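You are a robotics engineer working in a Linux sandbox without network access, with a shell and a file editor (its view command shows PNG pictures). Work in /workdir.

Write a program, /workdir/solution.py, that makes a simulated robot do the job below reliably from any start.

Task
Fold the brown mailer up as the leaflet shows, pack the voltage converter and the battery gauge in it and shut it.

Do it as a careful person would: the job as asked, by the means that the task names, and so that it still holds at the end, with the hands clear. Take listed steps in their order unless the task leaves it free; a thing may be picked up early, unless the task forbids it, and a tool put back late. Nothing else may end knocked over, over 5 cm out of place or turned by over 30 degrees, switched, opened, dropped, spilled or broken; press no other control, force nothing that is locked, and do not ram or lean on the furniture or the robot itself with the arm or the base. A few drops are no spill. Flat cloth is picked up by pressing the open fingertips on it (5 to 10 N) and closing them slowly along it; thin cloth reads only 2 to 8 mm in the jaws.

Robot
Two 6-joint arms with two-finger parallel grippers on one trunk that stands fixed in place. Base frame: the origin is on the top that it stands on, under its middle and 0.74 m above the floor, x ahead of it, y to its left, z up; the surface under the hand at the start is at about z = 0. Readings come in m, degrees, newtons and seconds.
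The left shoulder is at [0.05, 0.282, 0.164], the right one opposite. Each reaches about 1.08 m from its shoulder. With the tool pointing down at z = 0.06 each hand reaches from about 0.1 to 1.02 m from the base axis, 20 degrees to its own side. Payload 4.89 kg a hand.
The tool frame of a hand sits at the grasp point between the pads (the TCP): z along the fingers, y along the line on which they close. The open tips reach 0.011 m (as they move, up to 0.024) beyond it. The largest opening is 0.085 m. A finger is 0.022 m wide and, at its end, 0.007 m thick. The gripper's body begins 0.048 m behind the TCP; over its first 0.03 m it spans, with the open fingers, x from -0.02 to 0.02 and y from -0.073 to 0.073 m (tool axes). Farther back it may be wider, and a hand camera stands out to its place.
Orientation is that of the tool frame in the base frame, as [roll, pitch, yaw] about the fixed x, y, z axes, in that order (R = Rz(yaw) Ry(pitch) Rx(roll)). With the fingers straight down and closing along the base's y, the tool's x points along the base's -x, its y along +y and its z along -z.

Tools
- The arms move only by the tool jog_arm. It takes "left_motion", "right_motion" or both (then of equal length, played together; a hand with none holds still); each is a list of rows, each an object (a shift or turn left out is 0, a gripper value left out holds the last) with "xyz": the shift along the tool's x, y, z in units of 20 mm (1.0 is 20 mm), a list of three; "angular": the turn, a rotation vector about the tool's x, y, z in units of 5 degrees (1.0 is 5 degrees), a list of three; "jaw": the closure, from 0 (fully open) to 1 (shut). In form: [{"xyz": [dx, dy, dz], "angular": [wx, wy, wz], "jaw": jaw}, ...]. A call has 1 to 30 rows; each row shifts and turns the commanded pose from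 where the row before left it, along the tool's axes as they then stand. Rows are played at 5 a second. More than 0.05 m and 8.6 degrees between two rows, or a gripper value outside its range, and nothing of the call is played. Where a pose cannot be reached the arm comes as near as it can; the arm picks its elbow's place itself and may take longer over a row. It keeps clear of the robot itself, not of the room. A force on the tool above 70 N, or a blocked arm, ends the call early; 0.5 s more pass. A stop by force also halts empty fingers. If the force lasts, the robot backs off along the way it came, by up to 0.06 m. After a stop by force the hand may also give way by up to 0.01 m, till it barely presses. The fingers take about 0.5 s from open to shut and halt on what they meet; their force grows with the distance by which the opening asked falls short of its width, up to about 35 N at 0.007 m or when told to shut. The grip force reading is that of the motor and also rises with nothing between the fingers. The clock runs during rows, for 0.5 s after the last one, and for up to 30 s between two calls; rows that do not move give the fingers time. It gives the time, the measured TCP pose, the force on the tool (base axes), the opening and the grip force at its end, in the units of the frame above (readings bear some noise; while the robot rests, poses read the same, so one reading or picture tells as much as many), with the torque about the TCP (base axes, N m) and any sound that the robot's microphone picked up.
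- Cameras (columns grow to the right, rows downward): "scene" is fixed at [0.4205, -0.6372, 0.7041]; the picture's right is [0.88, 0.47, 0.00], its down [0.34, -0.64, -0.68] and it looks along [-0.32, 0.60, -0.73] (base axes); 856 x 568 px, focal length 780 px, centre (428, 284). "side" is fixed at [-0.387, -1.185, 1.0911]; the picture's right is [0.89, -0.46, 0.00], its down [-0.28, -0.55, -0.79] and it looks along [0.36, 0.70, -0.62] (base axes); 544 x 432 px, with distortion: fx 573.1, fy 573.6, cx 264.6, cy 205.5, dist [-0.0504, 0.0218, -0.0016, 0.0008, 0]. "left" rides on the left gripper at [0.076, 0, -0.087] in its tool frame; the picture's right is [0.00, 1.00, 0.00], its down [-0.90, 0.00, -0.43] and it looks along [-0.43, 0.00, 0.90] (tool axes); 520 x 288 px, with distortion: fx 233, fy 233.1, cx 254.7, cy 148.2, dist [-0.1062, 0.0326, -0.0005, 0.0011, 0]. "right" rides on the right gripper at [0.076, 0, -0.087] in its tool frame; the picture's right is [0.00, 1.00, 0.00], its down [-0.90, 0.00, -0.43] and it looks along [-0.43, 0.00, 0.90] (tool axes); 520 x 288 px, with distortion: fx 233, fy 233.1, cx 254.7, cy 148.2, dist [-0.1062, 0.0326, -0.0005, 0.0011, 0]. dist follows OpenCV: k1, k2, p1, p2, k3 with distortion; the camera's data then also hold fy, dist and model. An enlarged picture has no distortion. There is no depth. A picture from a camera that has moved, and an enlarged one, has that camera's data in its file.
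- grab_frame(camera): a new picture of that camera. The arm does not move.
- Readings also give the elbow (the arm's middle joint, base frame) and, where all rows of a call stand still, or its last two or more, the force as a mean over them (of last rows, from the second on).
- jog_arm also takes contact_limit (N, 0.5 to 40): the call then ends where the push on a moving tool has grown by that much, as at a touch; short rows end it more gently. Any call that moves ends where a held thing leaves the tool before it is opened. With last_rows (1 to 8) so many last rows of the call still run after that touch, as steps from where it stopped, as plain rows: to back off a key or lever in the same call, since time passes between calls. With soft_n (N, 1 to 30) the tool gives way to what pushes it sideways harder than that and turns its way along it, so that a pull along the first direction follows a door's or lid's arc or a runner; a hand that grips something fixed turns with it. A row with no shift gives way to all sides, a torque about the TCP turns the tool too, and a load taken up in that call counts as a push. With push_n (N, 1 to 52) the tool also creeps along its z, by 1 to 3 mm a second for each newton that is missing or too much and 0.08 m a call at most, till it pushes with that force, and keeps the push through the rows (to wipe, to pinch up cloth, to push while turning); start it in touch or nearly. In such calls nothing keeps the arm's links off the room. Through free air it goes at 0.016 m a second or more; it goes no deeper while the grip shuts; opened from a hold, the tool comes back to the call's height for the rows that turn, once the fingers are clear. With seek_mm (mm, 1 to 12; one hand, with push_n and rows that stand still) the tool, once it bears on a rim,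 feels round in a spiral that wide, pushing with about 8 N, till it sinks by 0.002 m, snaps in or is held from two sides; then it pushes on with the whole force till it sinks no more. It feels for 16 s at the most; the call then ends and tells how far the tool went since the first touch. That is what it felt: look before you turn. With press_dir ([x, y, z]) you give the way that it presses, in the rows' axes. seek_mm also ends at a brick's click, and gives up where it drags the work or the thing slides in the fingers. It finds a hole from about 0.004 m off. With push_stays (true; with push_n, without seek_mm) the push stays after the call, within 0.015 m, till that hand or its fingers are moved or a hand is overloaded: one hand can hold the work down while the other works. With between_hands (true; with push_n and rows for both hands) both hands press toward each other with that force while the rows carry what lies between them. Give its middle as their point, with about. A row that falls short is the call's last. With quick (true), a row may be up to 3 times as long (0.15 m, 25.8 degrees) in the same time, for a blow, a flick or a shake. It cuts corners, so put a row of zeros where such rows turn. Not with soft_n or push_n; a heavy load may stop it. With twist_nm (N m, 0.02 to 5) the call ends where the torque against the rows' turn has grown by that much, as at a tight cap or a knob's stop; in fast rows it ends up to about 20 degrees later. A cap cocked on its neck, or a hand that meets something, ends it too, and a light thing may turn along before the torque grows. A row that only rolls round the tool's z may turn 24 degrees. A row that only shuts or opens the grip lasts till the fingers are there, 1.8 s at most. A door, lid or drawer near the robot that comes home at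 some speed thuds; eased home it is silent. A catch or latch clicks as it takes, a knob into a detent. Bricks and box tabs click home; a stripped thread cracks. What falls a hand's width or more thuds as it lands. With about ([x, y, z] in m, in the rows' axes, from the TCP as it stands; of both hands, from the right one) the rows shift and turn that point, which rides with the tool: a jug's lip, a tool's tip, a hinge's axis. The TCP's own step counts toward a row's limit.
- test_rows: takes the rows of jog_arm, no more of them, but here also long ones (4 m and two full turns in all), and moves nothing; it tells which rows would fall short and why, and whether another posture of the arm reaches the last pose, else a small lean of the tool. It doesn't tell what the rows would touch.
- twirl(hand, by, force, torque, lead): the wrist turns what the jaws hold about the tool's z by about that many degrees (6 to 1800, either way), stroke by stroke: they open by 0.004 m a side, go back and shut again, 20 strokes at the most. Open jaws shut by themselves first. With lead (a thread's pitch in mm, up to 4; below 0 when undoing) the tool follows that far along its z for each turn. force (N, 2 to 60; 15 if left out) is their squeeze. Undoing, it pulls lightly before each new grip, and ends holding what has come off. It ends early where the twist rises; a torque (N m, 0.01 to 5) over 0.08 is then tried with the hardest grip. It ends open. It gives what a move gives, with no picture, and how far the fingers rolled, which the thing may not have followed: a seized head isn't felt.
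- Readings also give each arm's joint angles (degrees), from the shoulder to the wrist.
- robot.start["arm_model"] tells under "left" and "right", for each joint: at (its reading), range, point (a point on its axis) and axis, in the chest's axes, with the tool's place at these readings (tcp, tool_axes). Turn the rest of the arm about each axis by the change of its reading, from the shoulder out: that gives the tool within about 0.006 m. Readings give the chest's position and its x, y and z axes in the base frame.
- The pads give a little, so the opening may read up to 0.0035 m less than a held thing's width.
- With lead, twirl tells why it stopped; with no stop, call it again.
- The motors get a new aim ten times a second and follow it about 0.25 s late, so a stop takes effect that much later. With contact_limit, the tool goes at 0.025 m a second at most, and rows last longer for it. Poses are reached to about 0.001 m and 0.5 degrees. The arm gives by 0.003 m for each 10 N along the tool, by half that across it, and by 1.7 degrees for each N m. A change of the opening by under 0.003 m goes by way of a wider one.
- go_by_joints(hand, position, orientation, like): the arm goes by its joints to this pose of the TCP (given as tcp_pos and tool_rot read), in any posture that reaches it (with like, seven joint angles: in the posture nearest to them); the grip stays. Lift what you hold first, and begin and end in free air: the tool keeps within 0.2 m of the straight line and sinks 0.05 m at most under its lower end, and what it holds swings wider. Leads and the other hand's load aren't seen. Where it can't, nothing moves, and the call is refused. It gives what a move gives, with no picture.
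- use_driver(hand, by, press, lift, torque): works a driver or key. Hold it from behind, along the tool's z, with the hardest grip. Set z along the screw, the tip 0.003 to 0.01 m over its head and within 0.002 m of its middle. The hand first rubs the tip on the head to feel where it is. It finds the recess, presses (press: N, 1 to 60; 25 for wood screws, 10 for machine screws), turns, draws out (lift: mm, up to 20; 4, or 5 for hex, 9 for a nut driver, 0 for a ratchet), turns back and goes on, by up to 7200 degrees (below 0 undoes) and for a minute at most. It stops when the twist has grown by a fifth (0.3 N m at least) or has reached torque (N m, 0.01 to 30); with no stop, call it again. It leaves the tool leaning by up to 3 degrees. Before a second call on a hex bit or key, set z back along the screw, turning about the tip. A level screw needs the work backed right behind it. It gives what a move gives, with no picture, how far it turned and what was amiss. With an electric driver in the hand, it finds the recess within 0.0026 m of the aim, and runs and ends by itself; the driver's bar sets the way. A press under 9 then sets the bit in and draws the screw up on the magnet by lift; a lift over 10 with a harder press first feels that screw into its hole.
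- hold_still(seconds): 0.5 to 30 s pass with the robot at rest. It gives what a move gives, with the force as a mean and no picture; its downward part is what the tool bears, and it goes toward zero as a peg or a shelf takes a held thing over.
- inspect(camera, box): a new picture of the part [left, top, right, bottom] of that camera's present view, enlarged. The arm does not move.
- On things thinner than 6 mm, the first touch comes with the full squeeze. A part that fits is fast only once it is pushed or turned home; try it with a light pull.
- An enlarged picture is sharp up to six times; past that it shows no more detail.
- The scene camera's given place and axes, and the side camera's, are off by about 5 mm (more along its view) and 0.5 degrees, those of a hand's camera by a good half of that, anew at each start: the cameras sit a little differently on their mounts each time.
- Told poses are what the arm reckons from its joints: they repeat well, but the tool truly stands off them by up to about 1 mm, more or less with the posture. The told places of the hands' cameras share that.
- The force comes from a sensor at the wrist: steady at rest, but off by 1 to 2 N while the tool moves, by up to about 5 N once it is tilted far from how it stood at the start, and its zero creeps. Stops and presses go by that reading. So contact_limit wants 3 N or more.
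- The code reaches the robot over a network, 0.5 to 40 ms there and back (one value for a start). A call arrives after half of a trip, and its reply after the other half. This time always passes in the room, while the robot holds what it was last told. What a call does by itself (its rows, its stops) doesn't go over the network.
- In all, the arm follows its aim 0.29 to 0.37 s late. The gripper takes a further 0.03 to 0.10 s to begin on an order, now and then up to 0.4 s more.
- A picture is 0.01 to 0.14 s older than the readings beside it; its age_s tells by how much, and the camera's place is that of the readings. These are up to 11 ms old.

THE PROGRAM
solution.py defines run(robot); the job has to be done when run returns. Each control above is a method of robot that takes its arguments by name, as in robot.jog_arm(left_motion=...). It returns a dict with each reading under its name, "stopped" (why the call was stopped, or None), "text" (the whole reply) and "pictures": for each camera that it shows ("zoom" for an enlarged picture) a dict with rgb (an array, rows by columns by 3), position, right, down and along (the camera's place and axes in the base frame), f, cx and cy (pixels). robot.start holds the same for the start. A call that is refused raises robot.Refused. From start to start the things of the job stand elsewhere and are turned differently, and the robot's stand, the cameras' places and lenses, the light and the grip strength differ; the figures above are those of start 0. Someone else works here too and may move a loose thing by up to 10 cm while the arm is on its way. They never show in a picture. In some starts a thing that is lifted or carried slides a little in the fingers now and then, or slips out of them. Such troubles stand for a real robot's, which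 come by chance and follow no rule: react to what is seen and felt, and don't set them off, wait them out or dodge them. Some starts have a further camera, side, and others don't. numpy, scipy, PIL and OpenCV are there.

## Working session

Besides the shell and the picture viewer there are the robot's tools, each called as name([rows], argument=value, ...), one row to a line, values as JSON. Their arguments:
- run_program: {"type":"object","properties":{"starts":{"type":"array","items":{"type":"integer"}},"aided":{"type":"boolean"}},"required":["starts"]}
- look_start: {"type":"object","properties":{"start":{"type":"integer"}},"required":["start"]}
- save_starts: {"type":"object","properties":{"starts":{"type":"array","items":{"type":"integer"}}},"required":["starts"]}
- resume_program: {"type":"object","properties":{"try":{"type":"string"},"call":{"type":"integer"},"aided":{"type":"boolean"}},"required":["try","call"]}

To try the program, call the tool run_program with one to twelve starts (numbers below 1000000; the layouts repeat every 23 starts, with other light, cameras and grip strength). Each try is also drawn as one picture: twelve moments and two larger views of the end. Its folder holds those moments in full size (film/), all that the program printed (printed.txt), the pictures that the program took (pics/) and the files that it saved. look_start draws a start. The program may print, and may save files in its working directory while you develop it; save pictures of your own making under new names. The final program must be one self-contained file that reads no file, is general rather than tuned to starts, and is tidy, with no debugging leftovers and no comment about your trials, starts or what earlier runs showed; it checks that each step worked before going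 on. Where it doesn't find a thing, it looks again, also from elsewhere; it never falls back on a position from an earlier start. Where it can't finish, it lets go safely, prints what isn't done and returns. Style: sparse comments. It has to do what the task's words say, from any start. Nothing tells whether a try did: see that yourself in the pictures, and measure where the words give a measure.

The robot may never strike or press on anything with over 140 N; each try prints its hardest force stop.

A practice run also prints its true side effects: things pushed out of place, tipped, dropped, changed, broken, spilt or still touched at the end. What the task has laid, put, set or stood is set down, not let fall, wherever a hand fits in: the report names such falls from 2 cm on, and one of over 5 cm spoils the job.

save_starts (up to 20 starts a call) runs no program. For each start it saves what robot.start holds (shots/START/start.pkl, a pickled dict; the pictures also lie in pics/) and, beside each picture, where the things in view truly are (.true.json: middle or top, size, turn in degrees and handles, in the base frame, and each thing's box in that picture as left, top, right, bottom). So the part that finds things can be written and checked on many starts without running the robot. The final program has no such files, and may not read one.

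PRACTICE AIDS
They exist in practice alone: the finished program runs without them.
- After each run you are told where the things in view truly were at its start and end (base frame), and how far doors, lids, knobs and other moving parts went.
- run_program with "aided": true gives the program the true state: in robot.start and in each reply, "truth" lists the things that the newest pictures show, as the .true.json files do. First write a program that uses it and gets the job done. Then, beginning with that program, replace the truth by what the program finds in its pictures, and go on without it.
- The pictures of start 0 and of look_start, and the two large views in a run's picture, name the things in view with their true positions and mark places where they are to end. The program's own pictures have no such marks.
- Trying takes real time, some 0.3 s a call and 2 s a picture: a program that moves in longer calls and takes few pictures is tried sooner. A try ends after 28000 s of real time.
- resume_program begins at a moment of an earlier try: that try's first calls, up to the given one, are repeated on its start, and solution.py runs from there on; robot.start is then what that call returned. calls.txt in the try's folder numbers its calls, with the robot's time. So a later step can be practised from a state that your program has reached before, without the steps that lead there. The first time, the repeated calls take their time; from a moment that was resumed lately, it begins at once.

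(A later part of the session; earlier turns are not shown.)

```bash
cd /workdir; cat src/35_room.py; cat src/40_strokes.py
```

```text
# ---- finding the other things by colour: wood is warm, the tray blue, all else neutral

SIZES = (0.064, 0.04), (0.058, 0.032)  # of the converter and the gauge
THING_HEIGHT, TRAY_RIM = 0.017, 0.012


def blueness(view, channel=2):
    rgb = cv2.GaussianBlur(view.rgb.astype('f4'), (0, 0), 0.7) + 8
    return np.log(rgb[..., channel] / rgb[..., 0])


def mosaic(views, images, xs, ys, heights, mailer=None):
    """From above: the mean over the views of the least value at these heights; NaN where none sees it."""
    total, count, top = 0, 0, plane(xs, ys, heights[-1])
    for view, image in zip(views, images):
        values, free = zip(*[view.flattened(image.astype('f4'), plane(xs, ys, z)) for z in heights])
        weight = np.all(free, 0) / np.linalg.norm(top - view.place()[0], axis=2) ** 3
        if mailer:
            weight[weight > 0] *= in_sight(view, mailer, top[weight > 0])
        total, count = total + np.min(values, 0) * weight, count + weight
    return np.where(count > 0, total / np.maximum(count, 1e-9), np.nan)


class Block:
    """An upright cuboid; yaw is the direction of its length."""

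    def __init__(self, centre, yaw, length, width):
        self.centre, self.yaw, self.length, self.width = vec(*centre[:2], 0), yaw, length, width
        self.size, (self.along, self.across) = (length, width), turn(Z, yaw)[:, :2].T

    def covers(self, points, margin=0):
        d = points - self.centre
        return (abs(d @ self.along) < self.length / 2 + margin) & (abs(d @ self.across) < self.width / 2 + margin)

    def balls(self, radius, z, step=0.01, hollow=False):
        a, b = [np.linspace(radius - size / 2, size / 2 - radius, int(size / step) + 1) for size in (self.length, self.width)]
        cells = [(i, j) for i in a for j in b if not hollow or i in a[[0, -1]] or j in b[[0, -1]]]
        return np.array([(*(self.centre + i * self.along + j * self.across + z * Z), radius) for i, j in cells])

    def load(self, pose):
        """The block's balls in the frame of the hand that grips it."""
        balls = self.balls(0.009, 0.01)
        return np.column_stack([(balls[:, :3] - pose[0]) @ pose[1], balls[:, 3]])


def blocks_in(mask, xs, ys):
    """The rectangles round the patches of a mask, each with the share that the patch fills."""
    step = xs[1] - xs[0]
    for contour in cv2.findContours(mask.astype(np.uint8), cv2.RETR_EXTERNAL, cv2.CHAIN_APPROX_NONE)[0]:
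        (i, j), (a, b), angle = cv2.minAreaRect(contour[..., ::-1].copy())
        if a * b > 0:
            block = Block((xs[0] + i * step, ys[0] + j * step), angle + 90 * (b > a), (max(a, b) + 0.5) * step, (min(a, b) + 0.5) * step)
            yield block, cv2.contourArea(contour) / (a * b)


def disc(size):
    return cv2.getStructuringElement(cv2.MORPH_ELLIPSE, (size, size))


class Bench:
    """The table's extent, the leaflet and the tray, from views that cover them."""

    def __init__(self, views):
        xs, ys = np.arange(-0.35, 0.7, 0.004), np.arange(-0.44, 0.44, 0.004)
        near = plane(np.arange(0.03, 0.28, 0.01), np.arange(-0.3, 0.3, 0.01), 0)
        self.wood = {}
        for name in {view.name for view in views}:
            seen = [view.at(blueness(view), near) for view in views if view.name == name]
            self.wood[name] = np.percentile(np.concatenate([tint[free] for tint, free in seen]), 40)
        wood = mosaic(views, [self.tint(view) < 0.25 for view in views], xs, ys, [0])
        rows = ndimage.label(((wood > 0.5).sum(1) > 0.2 * np.isfinite(wood).sum(1)) | np.isnan(wood).all(1))[0]
        self.depth = xs[rows == rows[np.searchsorted(xs, 0.15)]][[0, -1]]
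        paper = mosaic(views, [(abs(self.tint(view) - 0.5) < 0.25) - 0.5 for view in views], xs, ys, [0])
        paper[(xs < self.depth[0] + 0.03) | (xs > self.depth[1] - 0.03)] = 0
        self.leaflet = self.find_leaflet(np.nan_to_num(paper), xs, ys)
        self.tray = self.find_tray(views)

    def tint(self, view):
        return blueness(view) - self.wood[view.name]

    def neutral(self, view):
        """How much each pixel looks like the things' grey and black, or like the gauge's green and red."""
        tint, green = self.tint(view), blueness(view, 1) - 0.4 * blueness(view)
        odd = abs(green - np.median(green)) - 0.13
        return np.clip(np.minimum(np.maximum(tint - 0.2, odd), 0.85 - tint) * 7 + 0.5, 0, 1)

    def holds(self, points, margin):
        return bool(np.all((points[..., 0] > self.depth[0] + margin) & (points[..., 0] < self.depth[1] - margin)))

    @staticmethod
    def find_leaflet(paper, xs, ys):
        """The middle of the leaflet's foot and the direction in which it leans back."""
        cells, found = plane(*[np.arange(-66, 67) * (xs[1] - xs[0])] * 2, 0), []
        for yaw in np.arange(0, 360, 2.0):
            back, along = np.moveaxis(cells @ turn(Z, yaw)[:, :2], -1, 0)
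            sign = np.where((back > 0) & (abs(along) < 0.21), 1, -1) * (abs(back) < 0.02) * (abs(along) < 0.25)
            score = cv2.filter2D(paper, -1, sign.astype(float), borderType=cv2.BORDER_CONSTANT)
            away = plane(xs, ys, 0) - 0.15 * X
            score[away @ turn(Z, yaw)[:, 0] < np.maximum(0.15, 0.75 * np.linalg.norm(away, axis=2))] = 0
            i, j = np.unravel_index(score.argmax(), score.shape)
            found.append((score[i, j], xs[i], ys[j], yaw))
        return max(found)[1:]

    def find_tray(self, views):
        xs, ys = np.arange(-0.2, 0.5, 0.002), np.arange(-0.44, 0.44, 0.002)
        blue = mosaic(views, [self.tint(view) > 0.95 for view in views], xs, ys, [TRAY_RIM - 0.002]) > 0.5
        blue[(xs < self.depth[0]) | (xs > self.depth[1])] = False
        blue = cv2.morphologyEx(cv2.morphologyEx(blue.astype(np.uint8), cv2.MORPH_OPEN, disc(3)), cv2.MORPH_CLOSE, disc(25))
        trays = [block for block, _ in blocks_in(blue, xs, ys) if block.width > 0.06]
        return max(trays, key=lambda block: block.width * block.length, default=None)

    def thing_votes(self, views, mailer, xs, ys):
        """From above: 1 where something neutral lies, 0 where not, and little where that cannot be told."""
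        votes = np.nan_to_num(mosaic(views, [self.neutral(view) for view in views], xs, ys, [0.004, THING_HEIGHT], mailer), nan=0.25)
        barred = (plane(xs, ys, 0)[..., :2] - self.leaflet[:2]) @ turn(Z, self.leaflet[2])[:2, 0] > -0.01
        barred[(xs < self.depth[0] + 0.005) | (xs > self.depth[1] - 0.005)] = True
        for x, y, _, radius in (POST[0], *ARM_FEET):
            barred |= np.hypot(xs[:, None] - x, ys - y) < radius + 0.004
        return np.where(barred, 0.25, votes).astype('f4')

    def find_things(self, views, mailer, sizes, centre=(0.15, 0), reach=(0.3, 0.52), step=0.002):
        """For each size the likeliest block within reach of a point, with how well it stands out (up to 1)."""
        xs, ys = [np.arange(c - r, c + r, step) for c, r in zip(centre, reach)]
        votes, yaws = self.thing_votes(views, mailer, xs, ys), np.arange(0, 180, 3)
        cells, maps = plane(*[step * np.arange(-int(0.05 / step), int(0.05 / step) + 1)] * 2, 0), {}
        for size in sizes:
            scores = []
            for yaw in yaws:
                beyond = (abs(cells @ turn(Z, yaw)[:, :2]) - vec(*size) / 2).max(2)
                inside = np.clip(0.5 - beyond / step, 0, 1)
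                ring = np.clip(0.5 - (beyond - 0.009) / step, 0, 1) - inside
                scores.append(cv2.filter2D(votes, -1, inside / inside.sum() - ring / ring.sum(), borderType=cv2.BORDER_REPLICATE))
            maps[size] = np.max(scores, 0), yaws[np.argmax(scores, 0)]
        choices = []
        for order in itertools.permutations(sizes):
            found, taken = [], np.zeros(votes.shape, bool)
            for size in order:
                i, j = np.unravel_index(np.where(taken, -1, maps[size][0]).argmax(), votes.shape)
                found.append((maps[size][0][i, j], Block((xs[i], ys[j]), maps[size][1][i, j], *size)))
                taken |= found[-1][1].covers(plane(xs, ys, 0), 0.014)
            choices.append(found)
        return max(choices, key=lambda found: sum(score for score, _ in found))

    def leaflet_balls(self):
        x, y, yaw = self.leaflet
        face = [(0.013 + 0.141 * t, a, 0.265 * t - 0.007, 0.017) for a in np.linspace(-0.2, 0.2, 25) for t in np.linspace(0.04, 0.98, 19)]
        balls = np.array(face + [(0.056, a, 0, 0.06) for a in np.linspace(-0.156, 0.156, 21)])
        return np.column_stack([balls[:, :3] @ turn(Z, yaw).T + vec(x, y, 0), balls[:, 3]])


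# ---- strokes of the hands

def tip_corner(R, jaw, direction):
    """The point of the fingertips' ends that lies farthest along a direction (tool frame)."""
    d = np.tanh(30 * (direction @ R))
    return vec(0.011 * d[0], (0.0425 * (1 - jaw) + 0.007) * d[1], reach_of(jaw))


def tip_at(point, R, direction, jaw=1.0):
    return pose_at(point, R, tip_corner(R, jaw, direction), jaw)


def carried(pose, source, target):
    """Where a hand that holds the mailer is once the mailer has gone from source to target."""
    return target.at(*source.local(pose[0])), target.R @ source.R.T @ pose[1], pose[2]


def swung(pose, pivot, axis, degrees):
    R = turn(axis, degrees)
    return pivot + R @ (pose[0] - pivot), R @ pose[1], pose[2]


def push_arc(hinge, out, x, radii, angles, leans):
    """A fingertip behind a panel, driving it round its crease while the hand leans outward."""
    path = []
    for radius, a, lean in np.broadcast(radii, angles, leans):
        along, normal = cos(a) * out + sin(a) * Z, cos(a) * Z - sin(a) * out
        path.append(tip_at(hinge + radius * along - CARD / 2 * normal, upright(x, lean, out), normal if a > 90 else -out))
    return path


def press_paths(spots, away, height=0.03, leans=(12, 27)):
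    """Ways to come down on a spot with the shut fingers, the wrist leaning away."""
    return [[tip_at(spot + z * Z, upright(turn(Z, roll) @ away, lean, turn(Z, way) @ away), -Z) for z in (height, 0.007, 0)]
            for lean in leans for way in (0, 45, -45, 90, -90) for spot in spots for roll in (0, 90, 180, 270)]


def top_paths(mailer, end, u, v, leans, slants):
    """Ways to come down on the top of a rolled wall."""
    out = end * mailer.u
    return [[pose_at(mailer.at(end * u, v, z), turn(mailer.u, slant) @ upright(x, lean, out), vec(0, 0, reach_of(1))) for z in (0.095, 0.072, 0.065)]
            for lean in leans for slant in slants for x in (-mailer.v, mailer.v, out)]


def front_grips(mailer, end, leans):
    """Ways to pinch the front wall toward one end: above it and on it."""
    (R, shift), angle = mailer.frames()['front'], mailer.folds['front'] - mailer.folds['floor']
    along, spot = -R[:, 1], R @ vec(0.035 * end, -HINGE_V - 0.024, CARD / 2) + shift
    return [[pose_at(spot + back * along, turn(mailer.u, 90 - angle) @ upright(x * mailer.u, lean, end * mailer.u), vec(0, 0, 0.024), jaw)
             for back, jaw in ((0.055, jaw_for(0.03)), (0, jaw_for(0.03)), (0, 1.0))] for lean in leans for x in (end, -end)]


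def pinchable(mailer):
    return mailer.folds['front'] > 45 and mailer.folds['lid'] < 66


def sliding_grips(mailer, direction):
    """Ways to take hold of the mailer to slide it: by its front wall, else with the open fingers behind an edge."""
    if pinchable(mailer):
        return [grip for lean in (0, 15, 28) for end in (1, -1) for grip in front_grips(mailer, end, [lean])]
    shut, front, balance, grips = mailer.folds['front'] > 45, -HINGE_V - 0.0595 * cos(mailer.folds['front']), mailer.balance(), []
    if shut:
        rim = mirrored([(0.033, front), (0.0895, -0.033), (0.0895, 0.033), (0.033, HINGE_V)])
    else:
        rim = mirrored([(0.035, front), (0.2117, -0.035), (0.2117, 0.035), (0.1327, 0.084), (0.1268, 0.163), (0.035, 0.263)])
    for a, b in zip(rim[-1:] + rim[1::2], rim[::2]):
        a, b = mailer.at(*a, 0), mailer.at(*b, 0)
        out, jaw = unit(np.cross(b - a, Z)), jaw_for(np.linalg.norm(b - a) - 0.007)
        # Unless the middle of its weight is pushed from between the fingers, the mailer turns.
        if out @ direction < -0.85 and np.cross(a - balance, direction)[2] * np.cross(b - balance, direction)[2] < 0:
            grips += [[tip_at((a + b) / 2 + away * out + z * Z, upright(x, lean, out), -out, jaw) for away, z in ((0.014, 0.04), (0.014, 0.01), (0, 0))]
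                      for lean in ((0, 15) if shut else (0, -12, -24)) for x in (out, -out)]
    return grips


def pry_paths(mailer, u):
    """Beside the flat front wall's edge, and up with it."""
    out = -mailer.v
    return [push_arc(mailer.at(u, -HINGE_V, CARD / 2), out, x, (0.0675, 0.06, 0.06), (6, 0, 50), 0) for x in (out, -out)]


def front_paths(mailer, end):
    """Under the raised front wall and over to the inside."""
    out, angles = -mailer.v, np.linspace(max(10, mailer.folds['front'] - 10), 138, 22)
    for u, x, lean in itertools.product((0.035, 0.06), (-out, out), (30, 18, 8)):
        hinge = mailer.at(end * u, -HINGE_V, CARD / 2)
        arc = push_arc(hinge, out, x, 0.05, angles, np.interp(angles, (0, 90, 138), (20, lean, 6)))
        yield [shifted(arc[0], 0.02 * out)] + arc


def back_paths(mailer, end):
    """Under the raised tuck flap, over to the front, then down the back wall to overbend its crease and off again."""
    out, first = mailer.v, max(4, mailer.folds['back'] - 6)
    for lean, u, x in itertools.product((28, 20, 12), (0.035, 0), (out, -out)):
        hinge, angles = mailer.at(u * end, HINGE_V, CARD / 2), np.linspace(first, 136, 28)
        radii = np.interp(angles, (first, first + 36), (0.2115 - 0.0235 * np.tan(np.radians(lean)), 0.198))
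        arc = push_arc(hinge, out, x, radii, angles, np.interp(angles, (first, 35, 70, 120), (lean, lean, 30, 0)))
        arc += push_arc(hinge, out, x, np.linspace(0.198, 0.048, 8), np.linspace(136, 126, 8), 10)
        angles = np.r_[130:163:4, 158:93:-8]
        arc += push_arc(hinge, out, x, 0.048, angles, np.interp(angles, (94, 126, 150), (30, 10, 0)))
        yield [shifted(arc[0], 0.02 * out + 0.004 * Z)] + arc + [shifted(arc[-1], 0.025 * out + 0.01 * Z)]


def finger_against(point, R, normal, toward, jaw):
    """A fingertip's side just touching a face; of open jaws, the finger that lies toward a direction."""
    y, thick = (0, 0.007) if jaw == 1 else (np.sign(toward @ R[:, 1]) * (0.0425 * (1 - jaw) + 0.0035), 0.0035)
    depth = abs(normal @ R[:, 0]) * 0.011 + abs(normal @ R[:, 1]) * thick
    return pose_at(point - depth * normal, R, vec(0, y, reach_of(jaw)), jaw)


# jaw, turn of the hand at the start and the end, lean outward and to the front at the start and the end, height
SWEEPS = {'front ear': [(1, (90, 90), (14, 0), (8, 14), 0.03), (1, (270, 270), (14, 10), (5, 28), 0.03), (1, (0, 90), (14, 0), (8, 14), 0.03)],
          'back ear': [(1, (0, 90), (42, 0), (15, 30), 0.022), (1, (0, 90), (36, 0), (15, 30), 0.016),
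                       (0, (90, 90), (34, 0), (10, 28), 0.035), (0, (270, 270), (34, 0), (10, 35), 0.035)],
          'wing': [(jaw, (roll, roll), (lean, 0), (8, 28), 0.108) for jaw, lean in ((0, 14), (1, 20)) for roll in (90, 270)]}


def sweep_paths(mailer, panel, last_angle):
    """Ways for a fingertip to sweep an ear or a wing round, from behind its wall to the inside, and to let it go."""
    name, end = panel
    side, out = -1 if name == 'front ear' else 1, end * mailer.u
    first_angle = min(0, mailer.folds[panel]) - 20
    angles = np.linspace(first_angle, last_angle, int((last_angle - first_angle) / 10) + 1)
    stages = [{panel: a} for a in angles]
    if name == 'wing':
        # The lid gives way to the push, first forward and then back.
        back, lid = mailer.folds['back'], mailer.folds['lid']
        for stage, a in zip(stages, angles):
            stage['back'] = np.interp(a, (0, 30, 100, 160), (back, 91, 91, 86))
            stage['lid'] = np.interp(a, (0, 45, 100, 160), (lid, max(lid, 6), max(lid, 5), lid / 2 - 3))
    frames = [mailer.folded(stage).frames()[panel] for stage in stages]
    for jaw, rolls, first, last, height in SWEEPS[name]:
        path = []
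        for t, (R, shift) in zip(np.interp(angles, (40, 135), (0, 1)), frames):
            roll, lean, slant = vec(rolls[0], *first) * (1 - t) + vec(rolls[1], *last) * t
            axes = turn(mailer.u, slant) @ upright(cos(roll) * out - sin(roll) * mailer.v, lean, out)
            point = R @ vec(end * (PANELS[panel][1] + 0.04 - 0.003 * t), side * (HINGE_V + height), 0) + shift
            path.append(finger_against(point, axes, R[:, 2], -out, jaw))
        yield [shifted(path[0], 0.008 * (out + side * mailer.v))] + path + path[-2:-10:-1] + [shifted(path[-9], 0.015 * out + 0.01 * Z)]


def roll_paths(mailer, end):
    for x, v, slant in ((-1, -0.008, 8), (-1, -0.01, 14), (-1, -0.005, 22), (1, -0.003, 29)):
        yield roll_path(mailer, end, x * mailer.v, v, slant)


def roll_path(mailer, end, x, v, slant):
    """The inner finger raises an end panel and drives it over the ears while the outer one backs it."""
    out = end * mailer.u
    keys = [(0.238, 0.012, 25, None)]
    keys += [(HINGE_U + 0.107 * cos(a) + 0.007, 0.0015 + 0.107 * sin(a), np.interp(a, (40, 85), (25, 15)), None) for a in range(10, 86, 5)]
    for a in range(0, 91, 10):
        u = 0.0845 - 0.046 * sin(a) + 0.0115 * cos(a)
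        keys.append((u, 0.0605 + 0.046 * cos(a) + 0.0015 * sin(a), 15, max(u, np.interp(a, (70, 90), (0.098, 0.094)))))
    if mailer.folds['top', end] + mailer.folds['inner', end] > 55:
        # A panel that has sprung back from a roll is taken between the open fingers.
        keys = [(0.097, 0.139, 35, 0.166), (0.063, 0.089, 35, 0.132), (0.022, 0.092, 35, 0.091), (0.032, 0.074, 24, 0.091)]
    keys += [(0.042, 0.054, 13, 0.091), (0.045, 0.045, 10, 0.0905), (0.047, 0.036, 6, 0.0905), (0.052, 0.03, 3, 0.0905),
             (0.06, 0.027, 0, 0.09), (0.067, 0.028, 0, 0.09), (0.074, 0.032, 0, 0.0897), (0.079, 0.034, 0, 0.0897)]
    path = []
    for u, z, lean, outer in keys:
        R = turn(mailer.u, slant) @ upright(x, lean, out)
        opening = 0 if outer is None else (outer - u) / cos(lean)
        jaw = jaw_for(opening)
        path.append(pose_at(mailer.at(end * u, v, z), R, vec(0, -np.sign(R[:, 1] @ out) * opening / 2, reach_of(jaw)), jaw))
    return path


def flap_paths(mailer, end, back, angles):
    """Pinches the flap from above, draws the back wall to an angle, and turns the flap about its crease."""
    R, shift = mailer.frames()['flap']
    along, hinge = R[:, 1], R @ vec(0.035 * end, 0.21, CARD / 2) + shift
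    slant = np.degrees(np.arctan2(-along @ mailer.v, along[2]))
    for lean, x in itertools.product((10, 25, 0), (end, -end)):
        axes = turn(mailer.u, slant) @ upright(x * mailer.u, lean, end * mailer.u)
        above, on = [pose_at(hinge + r * along, axes, vec(0, 0, reach_of(1)), jaw_for(0.076)) for r in (0.065, 0.02)]
        turned = [swung((*on[:2], 1), hinge, mailer.u, a) for a in angles]
        yield [above, on] + [swung(pose, mailer.at(0, HINGE_V, CARD / 2), mailer.u, back - mailer.folds['back']) for pose in turned]


def shut_paths(mailer, end):
    for u, x in itertools.product((0.01, 0.025, 0.04), (end, -end)):
        yield shut_path(mailer, end * u, x * mailer.u)


def shut_path(mailer, u, x):
    """The front finger folds the flap, the rear one drives the lid; together they tuck the flap in."""
    def face(name, v, lid, flap):
        wall = np.interp(flap, (rest - 20, rest + 20), (min(mailer.folds['back'], 89) - 3, 91))
        R, shift = mailer.folded({'back': wall, 'lid': lid, 'flap': flap}).frames()[name]
        return R @ vec(u, v, 0) + shift, -R[:, 2]

    first, rest, path = mailer.folds['lid'], mailer.folds['flap'], []
    keys = [(first, flap, 0.042, -25) for flap in np.linspace(rest - 20, 95, 10)]
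    keys += [(lid, np.interp(lid, (0, 35), (95, 118)), np.interp(lid, (0, 60, 74), (0.042, 0.034, 0.02)), np.interp(lid, (0, 74), (-25, 30)))
             for lid in np.linspace(first, 74, 11)[1:]]
    for lid, flap, reach, slant in keys:
        R = turn(mailer.u, slant) @ upright(x)
        back = np.sign(R[:, 1] @ mailer.v) * R[:, 1]
        (point, normal), (hinge, rear) = face('flap', 0.21 + reach, lid, flap), face('lid', 0.11, lid, flap)
        point = point + 0.007 * back * (normal @ back > 0)
        opening = np.clip((hinge - point) @ rear / (back @ rear), 0.045 if flap < 90 else 0.02, 0.07)
        path.append(pose_at(point + opening / 2 * back, R, vec(0, 0, reach_of(jaw_for(opening))), jaw_for(opening)))
    reach = (point + opening * back - hinge) @ np.cross(rear, mailer.u) * -1
    for t in np.linspace(0.125, 1, 8):
        lid, opening = 74 + 12 * t, 0.06
        R = turn(mailer.u, 30 - 22 * t) @ upright(x)
        back = np.sign(R[:, 1] @ mailer.v) * R[:, 1]
        point = face('lid', 0.11 + abs(reach), lid, 90)[0]
        path.append(pose_at(point - opening / 2 * back, R, vec(0, 0, reach_of(jaw_for(opening))), jaw_for(opening)))
    return path


def square_paths(mailer, end):
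    """Ways to push the front wall of the shut mailer upright."""
    for lean, x in itertools.product((12, 0, 25), (end * mailer.u, -end * mailer.u, mailer.v, -mailer.v)):
        yield [tip_at(mailer.at(0.025 * end, -HINGE_V - away, 0.042), upright(x, lean, -mailer.v), mailer.v) for away in (0.03, 0.014, -0.004)]


def thing_grips(thing, slants):
    """Ways to grip a block across its width: above it and on it."""
    for spare, lean, side, x, slant in itertools.product((0.024, 0.012), (12, 22, 30, 40), (1, -1), (1, -1), slants):
        R, jaw = turn(thing.along, slant) @ upright(x * thing.along, lean, side * thing.along), jaw_for(thing.width + spare)
        height = 0.0065 + 0.011 * sin(lean) + 0.015 * abs(sin(slant))
        on = pose_at(thing.centre + height * Z, R, vec(0, 0, reach_of(jaw_for(thing.width))), jaw)
        yield [shifted(on, 0.06 * Z), on]


def set_down(grip, thing, spot, height):
    """The poses that lower a gripped block from a height to a spot."""
    R = turn(Z, spot.yaw - thing.yaw)
    down = spot.centre + R @ (grip[0] - thing.centre), R @ grip[1], jaw_for(thing.width + 0.004)
    return [shifted(down, height * Z), down]


def slots(mailer, thing, ends):
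    """Where a block may lie across the mailer toward these ends."""
    return [Block(mailer.at(end * (0.048 - 0.6 * thing.width), 0.004, 0), mailer.yaw + yaw, thing.length, thing.width)
            for end in ends for yaw in (90, -90)]
```

```bash
cd /workdir; cat src/45_plan.py
```

```text
# ---- planning: which hand works where, and where the mailer has to lie for it

GOOD, FAIR = 0.012, 0.003  # room that is sought, and room that will do
ROUND = 400  # places that are tried in one round of the search
GIVE = vec(0, 0, 0, 0.009)  # card yields, so a hand may come that much nearer to it
WALL = ('outer', 'top', 'inner')
REST = {hand: (vec(0.46, 0.47 * s, 0.38), upright(-X), 0.0) for hand, s in SIDE.items()}
PARKED = {hand: bulk(hand, [pose]) for hand, pose in REST.items()}
SHOULDERS = np.array([(0.06 + 0.158 * cos(a), s * (0.42 + 0.158 * sin(a)), 0.164, 0.06) for s in (1, -1) for a in range(-134, -60, 10)])
STAND = np.vstack([POST, ARM_FEET, SHOULDERS, *(all_balls(hand, [pose]) for hand, pose in REST.items())])


def placed(balls, source, target):
    return np.column_stack([source.local(balls[:, :3]) @ target.R.T + target.centre, balls[:, 3]])


class Step:
    """The ways, in order of liking, to do a part of some work with the leading or the helping hand."""

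    def __init__(self, leading, paths, card, moved=NOTHING):
        self.leading, self.paths = leading, list(paths)
        self.tall = np.vstack([card[card[:, 2] > 0.1] - GIVE / 2, moved[moved[:, 2] > 0.2]])
        self.rooms = [gap(hand_balls(sampled(path))[:, PADS:], card - GIVE) for path in self.paths]

    def ways(self, leader, source, place, room, space, enough):
        """(room, path, the balls that the arm sweeps) of each way that has enough room with the mailer at a place."""
        hand, hard = leader if self.leading else OTHER[leader], np.vstack([room, placed(self.tall, source, place)])
        for path, inherent in zip(self.paths, self.rooms):
            if inherent >= enough:
                poses = [carried(pose, source, place) for pose in sampled(path)]
                free = min(inherent, clearance(hand, poses, hard, PARKED[OTHER[hand]], enough=enough))
                if free >= enough and len(space):
                    free = min(free, gap(arm_balls(hand, poses)[0], space))
                if free >= enough:
                    yield free, path, bulk(hand, sampled(poses, 6))


class Work:
    """Steps of both hands; space is where the card moves, bearing what needs the table under it, apart two sets of balls
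    (one of the mailer, one fixed) that must not meet."""

    def __init__(self, mailer, end, steps, space=NOTHING, bearing=(), apart=(NOTHING, NOTHING), hands=tuple(SIDE)):
        self.mailer, self.end, self.steps, self.space, self.apart, self.hands = mailer, end, steps, space, apart, hands
        self.bearing = np.array([(*point, 0) for point in (*(mailer.at(*corner * (0.66, 0.42, 0)) for corner in PANELS['floor'][3]), *bearing)])
        self.most = min(max(step.rooms) for step in steps)

    def choose(self, hand, place, room, bench, enough, cap):
        """The least room and a path for each step, with the mailer at this place; None if there is less than enough."""
        space = placed(self.space, self.mailer, place)
        limit = min(cap, gap(space - GIVE / 3, np.vstack([room, POST, ARM_FEET])), gap(placed(self.apart[0], self.mailer, place), self.apart[1]))
        if limit < enough or not bench.holds(placed(self.bearing, self.mailer, place), 0.012):
            return None
        ways, best = [], None
        for step in self.steps:
            ways.append(list(step.ways(hand, self.mailer, place, room, space[space[:, 2] > 0.09], enough)))
            if not ways[-1]:
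                return None
        for least, first, bodies in ways[0]:
            least, paths = min(least, limit), [first]
            for others in ways[1:]:
                most, chosen = enough - 0.001, None
                for free, path, balls in others:
                    if least >= enough and most < cap and free > most + 0.001:
                        free = min(free, gap(balls, bodies))
                        most, chosen = (free, path) if free > most + 0.001 else (most, chosen)
                least, paths = min(least, most), paths + [chosen]
            if least >= enough:
                best, enough = (least, paths), least + 0.001
        return best


def moving(mailer, panel, angles):
    """The balls of the card that rises off the table as a crease takes these angles."""
    balls = np.vstack([mailer.folded({panel: angle}).balls() for angle in angles])
    return balls[balls[:, 2] > 0.008]


def swaying(mailer):
    """The card with its back wall at either end of the range in which it stands."""
    return np.vstack([mailer.folded({'back': angle}).balls() for angle in (86, 93)])


def tipped(back):
    """With its back wall only a little up, the mailer rests on its lid."""
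    return {'back': back, 'floor': -back}


def holding(mailer, end, leans=(25, 15, 8, 0), tilt=0):
    """The helping hand pinches the front wall, sets it upright and may tilt the mailer about its own end."""
    paths, pivot, card = [], mailer.at(end * HINGE_U, 0, 0), mailer.balls(without=['front'])
    for path in front_grips(mailer, end, leans):
        erect = swung(path[-1], mailer.at(0, -HINGE_V, CARD / 2), mailer.u, mailer.folds['front'] - 89)
        paths.append(path + [erect, swung(erect, pivot, end * mailer.v, tilt)])
    tilted = np.column_stack([(card[:, :3] - pivot) @ turn(end * mailer.v, tilt).T + pivot, card[:, 3]])
    return Step(False, paths, card, tilted)


def pry_works(mailer):
    """The wall is pried up in line with the hand that holds the floor down, else the blank would turn about that hand."""
    swing, card = moving(mailer, 'front', (25, 50)), mailer.balls(without=['front'])
    for u in (0.03, -0.03, 0.06, -0.06):
        spots = [mailer.at(u, v, CARD) for v in (0.02, 0)]
        yield Work(mailer, 0, [Step(False, press_paths(spots, mailer.v), card), Step(True, pry_paths(mailer, u), card)], swing, spots)


def front_works(mailer):
    swing, card = moving(mailer, 'front', (30, 60, 90, 135)), mailer.balls(without=['front'])
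    for end in (1, -1):
        spots = [mailer.at(end * u, 0.02, CARD) for u in (-0.03, 0.03, 0.065)]
        hold = Step(False, press_paths(spots, mailer.v, leans=(12, 27, 36)), np.vstack([card, swing]))
        yield Work(mailer, end, [hold, Step(True, front_paths(mailer, end), card)], swing)


def crease_works(mailer):
    pivot, angles = mailer.at(0, HINGE_V, CARD / 2), np.arange(5, 56, 5) + mailer.folds['floor']
    tilted = np.vstack([mailer.folded(tipped(a)).balls() for a in (20, 40, 55)])
    for end in (1, -1):
        swings = [path + [swung(path[-1], pivot, -mailer.u, max(0, a)) for a in angles] for path in front_grips(mailer, end, (0, 15, 28))]
        spots = [mailer.at(-end * u, 0.09, CARD) for u in (0.07, 0.04)]
        steps = Step(True, swings, mailer.balls(without=['front'])), Step(False, press_paths(spots, -end * mailer.u), tilted)
        yield Work(mailer, end, steps, tilted[tilted[:, 2] > 0.008], spots)


def back_works(mailer):
    height, mailer = 0.03 - 0.07 * sin(mailer.folds['floor']), mailer.folded({'floor': 0})
    swing = moving(mailer, 'back', (mailer.folds['back'], 30, 50, 70, 90, 105, 120, 135, 148))
    lid = ['back', 'lid', 'flap', *itertools.product(('wing', 'back ear'), (1, -1))]
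    for end, u in itertools.product((1, -1), (0.15, 0.18)):
        spot = mailer.at(-end * u, 0, CARD)
        steps = Step(True, back_paths(mailer, end), mailer.balls(without=lid)), Step(False, press_paths([spot], -end * mailer.u, height), swing)
        yield Work(mailer, end, steps, swing, [spot], (swaying(mailer), STAND))


def loose_ears(mailer, end):
    return [(name, end) for name in ('back ear', 'front ear') if mailer.folds[name, end] < 75]


def end_works(mailer, ends):
    for end in ends:
        ears, wall = [('back ear', end), ('front ear', end)], [(name, end) for name in WALL]
        erect, sweeps = mailer.folded({'front': 89, 'back': min(91, mailer.folds['back'])}), []
        for ear in loose_ears(mailer, end):
            sweeps.append(Step(True, sweep_paths(erect, ear, 160 if ear[0] == 'back ear' else 150), erect.balls(without=[ear])))
            erect = erect.folded({ear: 90})
        rolled = erect.folded(dict.fromkeys(wall, 90))
        steps = [holding(mailer, -end, (15, 25, 8, 0), 12 * (mailer.folds['outer', end] < 8)),
                 Step(True, roll_paths(erect, end), erect.balls(without=ears + wall)), *sweeps,
                 Step(True, flap_paths(erect.folded({'back': 85}), end, 87.5, [0]), erect.balls(without=['flap'])),
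                 Step(True, top_paths(rolled, end, 0.0815, -0.005, (0, 10), (10, 20)), rolled.balls())]
        yield Work(mailer, end, steps, moving(mailer, ('outer', end), (15, 45, 70, 90)), [mailer.at(-end * HINGE_U, 0, 0), mailer.at(end * 0.06, 0, 0)])


def wing_works(mailer, ends):
    for end in ends:
        wing = 'wing', end
        yield Work(mailer, end, [holding(mailer, -end), Step(True, sweep_paths(mailer, wing, 168), mailer.balls(without=[wing]))])


def flap_works(mailer):
    for end in (1, -1):
        yield Work(mailer, end, [holding(mailer, -end), Step(True, flap_paths(mailer, end, 90, range(0, 81, 5)), mailer.balls(without=['flap']))])


def shut_works(mailer):
    swing = moving(mailer.folded({'flap': 100}), 'lid', (0, 25, 50, 75))
    for end, seating in zip((1, -1), seat_works(mailer.folded({'lid': 90, 'flap': 90}))):
        steps = [Step(False, top_paths(mailer, -end, 0.0895, 0, (25, 15), (0, 15, 25)), swing),
                 Step(True, shut_paths(mailer, end), mailer.balls(without=['lid', 'flap', ('wing', 1), ('wing', -1)])), *seating.steps[1:]]
        yield Work(mailer, end, steps, bearing=[mailer.at(-end * 0.0895, 0, 0)])


def seat_works(mailer):
    card = mailer.balls()
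    for end in (1, -1):
        presses = press_paths([mailer.at(end * 0.02, -0.025, 0.063)], end * mailer.u, 0.045)
        steps = Step(False, top_paths(mailer, -end, 0.0895, 0, (25, 15), (0, 15, 25)), card), Step(True, square_paths(mailer, end), card), Step(True, presses, card)
        yield Work(mailer, end, steps, bearing=[mailer.at(-end * 0.0895, 0, 0)])


def best_work(works, place, room, bench, enough, cap):
    """(room, work, leading hand, paths) with the most room, or None."""
    best = None
    for work in works:
        for hand in work.hands:
            found = work.choose(hand, place, room, bench, enough, cap)
            if found:
                best, enough = (found[0], work, hand, found[1]), found[0] + 0.001
                if found[0] >= cap:
                    return best
    return best


def room_map(card, fixed, xs, ys, yaws):
    """The room round points of the card for each turn and place of a grid."""
    if not len(card):
        return np.full((len(yaws), len(xs), len(ys)), AMPLE)
    cell = (xs[1] - xs[0]) / 4
    gx, gy, gz = np.arange(xs[0] - 0.3, xs[-1] + 0.3, cell), np.arange(ys[0] - 0.3, ys[-1] + 0.3, cell), np.arange(0, card[:, 2].max() + 0.01, 0.01)
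    field = np.full((len(gz), len(gx), len(gy)), AMPLE, 'f4')
    for *middle, radius in fixed:
        i, j, k = [slice(*np.searchsorted(axis, (c - radius - AMPLE, c + radius + AMPLE))) for axis, c in zip((gx, gy, gz), middle)]
        distance = np.sqrt((gx[i, None] - middle[0]) ** 2 + (gy[j] - middle[1]) ** 2 + (gz[k, None, None] - middle[2]) ** 2)
        field[k, i, j] = np.minimum(field[k, i, j], distance - radius - CARD / 2)
    cells = [np.rint((card @ turn(Z, yaw).T + (0.3, 0.3, 0)) / (cell, cell, 0.01)).astype(int) for yaw in yaws]
    return np.array([np.min([field[k, i::4, j::4][:len(xs), :len(ys)] for i, j, k in points], 0) for points in cells])


def ways_from(mailer, bench, room):
    """Ways (lists of places) on which the mailer can slide to free places on the table; in rounds, each with the shortest first."""
    xs, ys = [c + 0.01 * np.arange(int((low - c) * 100) - 1, int((high - c) * 100) + 2)
              for c, low, high in zip(mailer.centre, np.minimum(mailer.centre[:2], (0.06, -0.24)), np.maximum(mailer.centre[:2], (0.38, 0.24)))]
    yaws = mailer.yaw + (np.arange(-180, 181, 5) if pinchable(mailer) else np.zeros(1))
    card = mailer.local((swaying(mailer) if mailer.folds['back'] > 60 else mailer.balls())[:, :3])
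    # The flat blank, and the flat end panels of the standing box, fit under the feet of the stand.
    flat = (card[:, 2] < 0.005) & (mailer.folds['front'] < 12 or mailer.folds['back'] > 60)
    rooms = np.min([room_map(card, room, xs, ys, yaws), room_map(card[~flat], STAND, xs, ys, yaws),
                    np.maximum(room_map(card[flat], STAND, xs, ys, yaws), 0.006)], 0)
    balance = mailer.local(mailer.balance())
    for (k, yaw), (i, x) in itertools.product(enumerate(yaws), enumerate(xs)):
        if not bench.holds(turn(Z, yaw) @ balance + x * X, 0.028):
            rooms[k, i] = -1
    rooms = np.pad(rooms, 1, constant_values=-1)
    start = len(yaws) // 2 + 1, abs(xs - mailer.centre[0]).argmin() + 1, abs(ys - mailer.centre[1]).argmin() + 1
    moves = [(move, np.linalg.norm(move)) for move in itertools.product((-1, 0, 1), repeat=3) if any(move)]
    queue, came = [(0, start, None)], {}
    while queue:
        cost, cell, before = heapq.heappop(queue)
        if cell not in came:
            came[cell] = before
            for (k, i, j), length in moves:
                near = cell[0] + k, cell[1] + i, cell[2] + j
                # Card that starts against something may only move away from it.
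                if near not in came and rooms[near] > max(-0.5, min(0.004, max(rooms[cell] - 0.001, rooms[start] - 0.002))):
                    heapq.heappush(queue, (cost + length * (1 + 300 * max(0, GOOD - rooms[near])), near, cell))
    goals = [cell for cell in came if cell != start and rooms[cell] > min(0.007, rooms[start] - 0.001)]
    rounds = len(goals) // ROUND + 1
    for cell in itertools.chain(*(goals[first::rounds] for first in range(min(rounds, 8)))):
        way = []
        while cell:
            way.append(mailer.moved(xs[cell[1] - 1], ys[cell[2] - 1], yaws[cell[0] - 1]))
            cell = came[cell]
        yield way[::-1]


def slide_path(way, room, hops=3):
    """The first stretch of a way that one grip can do, if new grips can do the rest: (place, hand, path) or None."""
    mailer, best = way[0], (1, None, None)
    card = mailer.balls(without=['front', 'floor']) - GIVE
    card = card[card[:, 2] > 0.008] if pinchable(mailer) else NOTHING

    def free(hand, grip, place):
        poses = [carried(pose, mailer, place) for pose in grip[:2]]
        return (clearance(hand, poses, room, PARKED[OTHER[hand]], enough=0.006) >= 0.006
                and gap(all_balls(hand, poses), placed(card, mailer, place)) > GOOD)

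    for grip, hand in itertools.product(sliding_grips(mailer, unit(way[-1].centre - mailer.centre + 1e-9)), SIDE):
        count = next((n for n, place in enumerate(way) if not free(hand, grip, place)), len(way))
        best = max(best, (count, hand, grip), key=lambda b: b[0])
        if count == len(way):
            break
    count, hand, grip = best
    if grip and (count == len(way) or hops > 1 and slide_path(way[count - 1:], room, hops - 1)):
        return way[count - 1], hand, grip + [carried(grip[-1], mailer, place) for place in way[1:count]]
    return None


def find_place(works, mailer, room, bench, enough, shunned):
    """A slide toward the nearest place with good room for one of the works, else toward the best; or None."""
    best = None
    for count, way in enumerate(ways_from(mailer, bench, room)):
        if best and count >= ROUND and enough > 0.007:
            break
        found = not any(way[-1].near(other, 0.03, 20) for other in shunned) and best_work(works, way[-1], room, bench, enough, GOOD)
        slide = found and slide_path(way, room)
        if slide:
            best, enough = slide, found[0] + 0.001
            if found[0] >= min(GOOD, found[1].most) - 0.001:
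                break
    return best
```

```bash
cd /workdir; sed -n 1,300p src/50_job.py
```

```text
# ---- the job

MIDDLE = vec(0.2, 0, 0)
SEEN = 0.13  # the least agreement of the pictures with a mailer that is where it is thought to be
STANDS_OUT = 0.4  # the least contrast of a thing with what is round it


def walls(end, *angles):
    return {(name, end): angle for name, angle in zip(WALL, angles)}


class Hands:
    """Looking, and the small moves that all steps share."""

    def __init__(self, robot):
        self.robot, self.rig = robot, Rig(robot)
        self.mounts = {hand: np.zeros(6) for hand in SIDE}
        self.mailer, self.bench, self.fixed, self.things = None, None, NOTHING, {}
        self.load, self.shunned, self.doubted = None, [], None

    def room(self, without=None):
        return np.vstack([self.fixed, *self.rig.barred] + [thing.balls(0.009, 0.011) for thing in self.things.values() if thing is not without])

    def obstacles(self):
        return np.vstack([self.room(), self.mailer.balls() if self.mailer else NOTHING])

    def travel(self, hand, pose):
        self.rig.travel(hand, pose, self.obstacles(), self.load)

    def park(self, hand):
        if np.linalg.norm(self.rig.aim[hand][0] - REST[hand][0]) > 0.01:
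            self.travel(hand, REST[hand])

    def snap(self, hand):
        picture = self.robot.grab_frame(camera=hand)['pictures'][hand]
        return View(hand, picture, np.vstack([POST, ARM_FEET, *(all_balls(h, [self.rig.aim[h]]) for h in SIDE)]), self.mounts)

    def look(self, hand, target, side, tilts, distance=0.36):
        """A picture of a point, from as near to the given side as the hand can get; None if it cannot."""
        hard, bodies = self.obstacles(), self.rig.bodies(OTHER[hand])
        ways = itertools.product((0, 25, -25, 50, -50, 85, -85, 130, -130, 180), tilts)
        for roll, tilt in sorted(ways, key=lambda way: abs(way[0]) + 3 * abs(way[1] - tilts[0])):
            pose = viewpoint(target, distance, turn(Z, roll) @ unit(side), tilt)
            if clearance(hand, [pose], hard, bodies) > 0.02 and self.rig.route(hand, pose, hard, tries=0):
                self.travel(hand, pose)
                return self.snap(hand)
        return None

    def look_round(self, target, side, tilts):
        views = []
        for hand, s in SIDE.items():
            views.append(self.look(hand, target, turn(Z, np.copysign(60, s * side[0])) @ side, tilts))
            self.park(hand)
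        return [view for view in views if view]

    def overview(self):
        views = []
        for hand, s in SIDE.items():
            for x, y, tilt in (0.2, 0.2, 0), (0.24, 0, 0), (0, 0.12, -28):
                pose = viewpoint(vec(x, y * s, 0), 0.47, -X, tilt)
                if self.rig.route(hand, pose, self.obstacles(), tries=0):
                    self.travel(hand, pose)
                    views.append(self.snap(hand))
            self.park(hand)
        return views

    def survey(self):
        paths = {}
        for hand, pose in self.rig.aim.items():
            up = shifted(pose, max(0, 0.34 - pose[0][2]) * Z)
            paths[hand] = through([pose] + around_shoulder(hand, [up] + between(up, REST[hand], 0.03), 0))
        if not self.rig.play(paths):
            raise Trouble('the hands were stopped on their way from the start')
        for side in (X, Y, -Y):
            views = self.overview()
            blank = search_mailer(views, Mailer(*MIDDLE[:2], 0), (0.22, 0.32), np.arange(-180, 180, 2.5))
            views += self.look_round(blank.at(0, 0.04, 0), side, (22, 8, 35))
            self.mailer = refine(views, blank, calibrate=list(SIDE), windows=(5, 4, 3, 2, 2))
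            if agreement(views, self.mailer) >= SEEN:
                break
        else:
            raise Trouble('the flat mailer is not in sight')
        self.bench = Bench(views)
        self.fixed = np.vstack([self.bench.leaflet_balls(), self.bench.tray.balls(0.006, 0.006, hollow=True) if self.bench.tray else NOTHING])
        self.things = {thing.size: thing for score, thing in self.bench.find_things(views, self.mailer, SIZES) if score > STANDS_OUT}

    def locate(self, scans=()):
        """Finds the mailer anew, and the angles of the creases named in scans."""
        for side in (-self.mailer.v, -self.mailer.v, self.mailer.u, -self.mailer.u, self.mailer.v):
            standing = self.mailer.folds['back'] > 60
            views = self.look_round(self.mailer.at(0, 0.02, 0.05 if standing else 0.02), side, (40, 30, 20, 8) if standing else (30, 20, 8))
            if views:
                found = find_mailer(views, self.mailer, scans)
                if agreement(views, found) < SEEN + 0.03:
                    found = find_mailer(views, found, scans, swing=180)
                if agreement(views, found) >= SEEN:
                    before, self.mailer = self.mailer, found
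                    if found.near(before, 0.015, 10):
                        return views
        raise Trouble('the mailer is not in sight')

    def approach(self, hand, pose, follower=None):
        """Goes to a pose over the mailer and makes sure that it still lies there.

        The other hand goes ahead to its own pose if it could not get past afterwards."""
        if follower and not self.rig.route(OTHER[hand], follower, self.obstacles(), tries=0, bodies=bulk(hand, [pose])):
            self.travel(OTHER[hand], follower)
        self.travel(hand, pose)
        self.confirm(hand)

    def confirm(self, hand):
        if self.doubted and self.doubted.near(self.mailer, 0.004, 2):
            self.doubted = None
            return
        views = [self.snap(hand)]
        found = find_mailer(views, self.mailer)
        if agreement(views, found) < 0.6 * SEEN or not found.near(self.mailer, 0.006, 4):
            self.doubted = self.mailer
            raise Trouble('the mailer does not lie where it was')

    def touch_down(self, hand, path):
        self.rig.move(hand, path[1])
        if not self.rig.touch(hand, -0.016 * Z):
            raise Trouble('the hand met nothing on its way down')

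    def hold_down(self, hand, path, force, follower):
        self.approach(hand, path[0], follower)
        self.touch_down(hand, path)
        self.rig.press(hand, force)

    def pinch(self, hand, path):
        self.rig.move(hand, path[1], step=0.006, contact_limit=12)
        self.rig.grip(hand, 1)
        if not 0.001 < self.rig.opening(hand) < 0.006:
            raise Trouble('the fingers did not close on the card')

    def draw_back(self, hand, distance=0.055):
        """Lets go of what the hand pinches or presses on."""
        rig = self.rig
        if rig.aim[hand][2] > 0.9 and rig.opening(hand) > 0.001:
            rig.grip(hand, jaw_for(0.03))
        rig.move(hand, shifted(rig.aim[hand], -distance * rig.aim[hand][1][:, 2]), step=0.02)
        rig.resync(hand)

    def clear_off(self):
        """Takes both hands away from the mailer."""
        for hand in SIDE:
            if gap(hand_balls([self.rig.aim[hand]]), self.obstacles()) < 0.008:
                self.draw_back(hand)
        for hand in sorted(SIDE, key=lambda h: not self.rig.route(h, REST[h], self.obstacles(), tries=0)):
            self.park(hand)

    def arrange(self, make_works):
        """Slides the mailer to where one of the works can be done: (work, leading hand, paths)."""
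        for need in (GOOD - 0.003 if pinchable(self.mailer) else FAIR, FAIR, FAIR, FAIR, 0):
            works, room = list(make_works(self.mailer)), self.room()
            best = not any(self.mailer.near(place, 0.03, 20) for place in self.shunned) and best_work(works, self.mailer, room, self.bench, 0, 0.02)
            if best and best[0] >= min(need, best[1].most - 0.002):
                break
            move = find_place(works, self.mailer, room, self.bench, best[0] + 0.002 if best else 0.001, self.shunned)
            if not move:
                break
            self.slide(*move)
            best = None
        if not best:
            raise Trouble('the hands find no room to work')
        return best[1:]

    def slide(self, place, hand, path):
        rig = self.rig
        self.approach(hand, path[0])
        if pinchable(self.mailer):
            self.pinch(hand, path)
            self.mailer = place
            rig.move(hand, *path[2:], step=0.015, swing=4, carrying=True)
        else:
            self.touch_down(hand, path)
            self.mailer, start = place, shifted(rig.aim[hand], 0.001 * Z)
            rig.move(hand, start, *[shifted(pose, (start[0] - pose[0])[2] * Z) for pose in (path[2], path[-1])], step=0.006)
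            rig.move(hand, shifted(rig.aim[hand], path[0][0] - path[2][0]), step=0.01)
        self.draw_back(hand)
        self.locate()


class Job(Hands):
    def __init__(self, robot):
        super().__init__(robot)
        self.packed, self.counted, self.seated = {}, False, False

    def angle(self, name):
        return self.mailer.folds[name]

    def open_ends(self):
        return [end for end in (1, -1) if self.angle(('outer', end)) < 80]

    def expect(self, folds):
        self.mailer = self.mailer.folded(folds)

    def settled_force(self, hand, path):
        self.rig.play({hand: path + path[-1:] * 2})
        return self.rig.force(hand)

    def pry_front(self):
        """Raises the flat front wall by rubbing a fingertip up its edge, pressed toward the crease."""
        _, hand, (press, (pose, *_)) = self.arrange(pry_works)
        rig, out, R = self.rig, -self.mailer.v, pose[1]
        hinge = self.mailer.at(self.mailer.local(pose[0])[0], -HINGE_V, CARD / 2)
        self.hold_down(OTHER[hand], press, 32, pose)
        self.travel(hand, pose)
        ground = rig.aim[hand][0][2] - reach_of(1) if rig.touch(hand, -0.012 * Z, step=0.0015) else 0
        if rig.force(OTHER[hand])[2] < 20:
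            rig.press(OTHER[hand], 32)
        zero = self.settled_force(hand, [(vec(*pose[0][:2], ground + 0.0008 + reach_of(1)), R, 1)])
        if not rig.touch(hand, -0.016 * out, step=0.001):
            raise Trouble("the finger did not meet the front wall's edge")
        tip = rig.aim[hand][0] + R @ tip_corner(R, 1, -out) - hinge
        radius, low = tip @ out, np.degrees(np.arctan2(tip[2], tip @ out))
        force, done = self.settled_force(hand, [rig.aim[hand]]) - zero, 0
        for angle in (0, 0, 8, 16, 26, 38, 50):
            radius -= np.clip((12.5 - force @ (cos(done) * out + sin(done) * Z)) / 3500, -0.002, 0.003)
            arc = [tip_at(hinge + radius * (cos(a) * out + sin(a) * Z), R, -out) for a in np.linspace(done, angle, 4) + low]
            force, done = self.settled_force(hand, arc) - zero, angle
            if angle and np.linalg.norm(force) < 3:
                raise Trouble("the finger lost the front wall's edge")
        rig.move(hand, shifted(rig.aim[hand], 0.028 * out), step=0.005)
        self.expect({'front': 17})

    def fold_front(self):
        _, hand, (press, stroke) = self.arrange(front_works)
        self.hold_down(OTHER[hand], press, 32, stroke[0])
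        self.travel(hand, stroke[0])
        self.rig.move(hand, *stroke, step=0.01)
        self.expect({'front': 77})
        self.rig.wait(10)
        self.rig.move(hand, *stroke[:9:-1], shifted(stroke[9], -0.02 * self.mailer.v))

    def crease_back(self):
        """With the back wall held down, lifts the floor by the front wall, so that the lid then stands off the table."""
        _, hand, (swing, press) = self.arrange(crease_works)
        self.approach(hand, swing[0], press[0])
        self.pinch(hand, swing)
        self.travel(OTHER[hand], press[0])
        self.touch_down(OTHER[hand], press)
        self.rig.press(OTHER[hand], 25)
        self.rig.move(hand, *swing[2:], step=0.01, swing=4)
        self.rig.wait(2)
        self.rig.move(hand, *swing[:5:-1], step=0.01, swing=4)
        self.expect(tipped(21))

    def fold_back(self):
        _, hand, (stroke, press) = self.arrange(back_works)
        self.hold_down(OTHER[hand], press, 35, stroke[0])
        self.expect({'floor': 0})
        self.travel(hand, stroke[0])
        self.rig.move(hand, *stroke[:7], step=0.012)
        self.rig.move(hand, *stroke[7:37], step=0.02)
        self.expect({'back': 94, 'front': 69, ('back ear', 1): -33, ('back ear', -1): -33})
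        self.rig.move(hand, *stroke[37:46], step=0.004)
        self.rig.wait(20)
        self.rig.move(hand, *stroke[46:])

    def sweep(self, hand, panel, path, rest):
        self.travel(hand, path[0])
        self.rig.move(hand, *path[:-9], step=0.01)
        self.expect({panel: rest})
        self.rig.wait(4)
        self.rig.move(hand, *path[-9:])

    def hold_front(self, hand, path):
        self.approach(hand, path[0])
        self.pinch(hand, path)
        self.rig.move(hand, path[3])
        self.expect({'front': 89, 'back': min(91, self.angle('back'))})

    def close_end(self):
        """Folds both ears in, rolls the end panel over them and presses its tab home."""
        work, hand, (hold, roll, *sweeps, flap, seat) = self.arrange(lambda mailer: end_works(mailer, self.open_ends()))
        rig, helper, end = self.rig, OTHER[hand], work.end
        ears = loose_ears(self.mailer, end)
        self.hold_front(helper, hold)
        for ear, path in zip(ears, sweeps):
            self.sweep(hand, ear, path, 88)
        # Leaning outward, the back wall would lift its ear into the rolled wall's way; leaning inward, its wing.
        self.travel(hand, flap[0])
        self.pinch(hand, flap)
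        rig.move(hand, flap[2])
        self.expect({'back': 87.5})
        self.draw_back(hand)
        view = ears and self.look(hand, self.mailer.at(end * EAR_U, 0, 0.04), -self.mailer.v, (22, 8, 35), 0.3)
        if view:
            seen = fit_mailer([view], self.mailer, [scan(ear, -40, 110, 5) for ear in ears])
            self.expect({ear: seen.folds[ear] for ear in ears})
        if any(self.angle(ear) < 68 for ear in ears):
            raise Trouble('an ear is not folded in')
        self.travel(hand, roll[0])
        clicks = rig.clicks
        rig.move(helper, hold[4], swing=3)
        rig.move(hand, roll[1], step=0.015)
```

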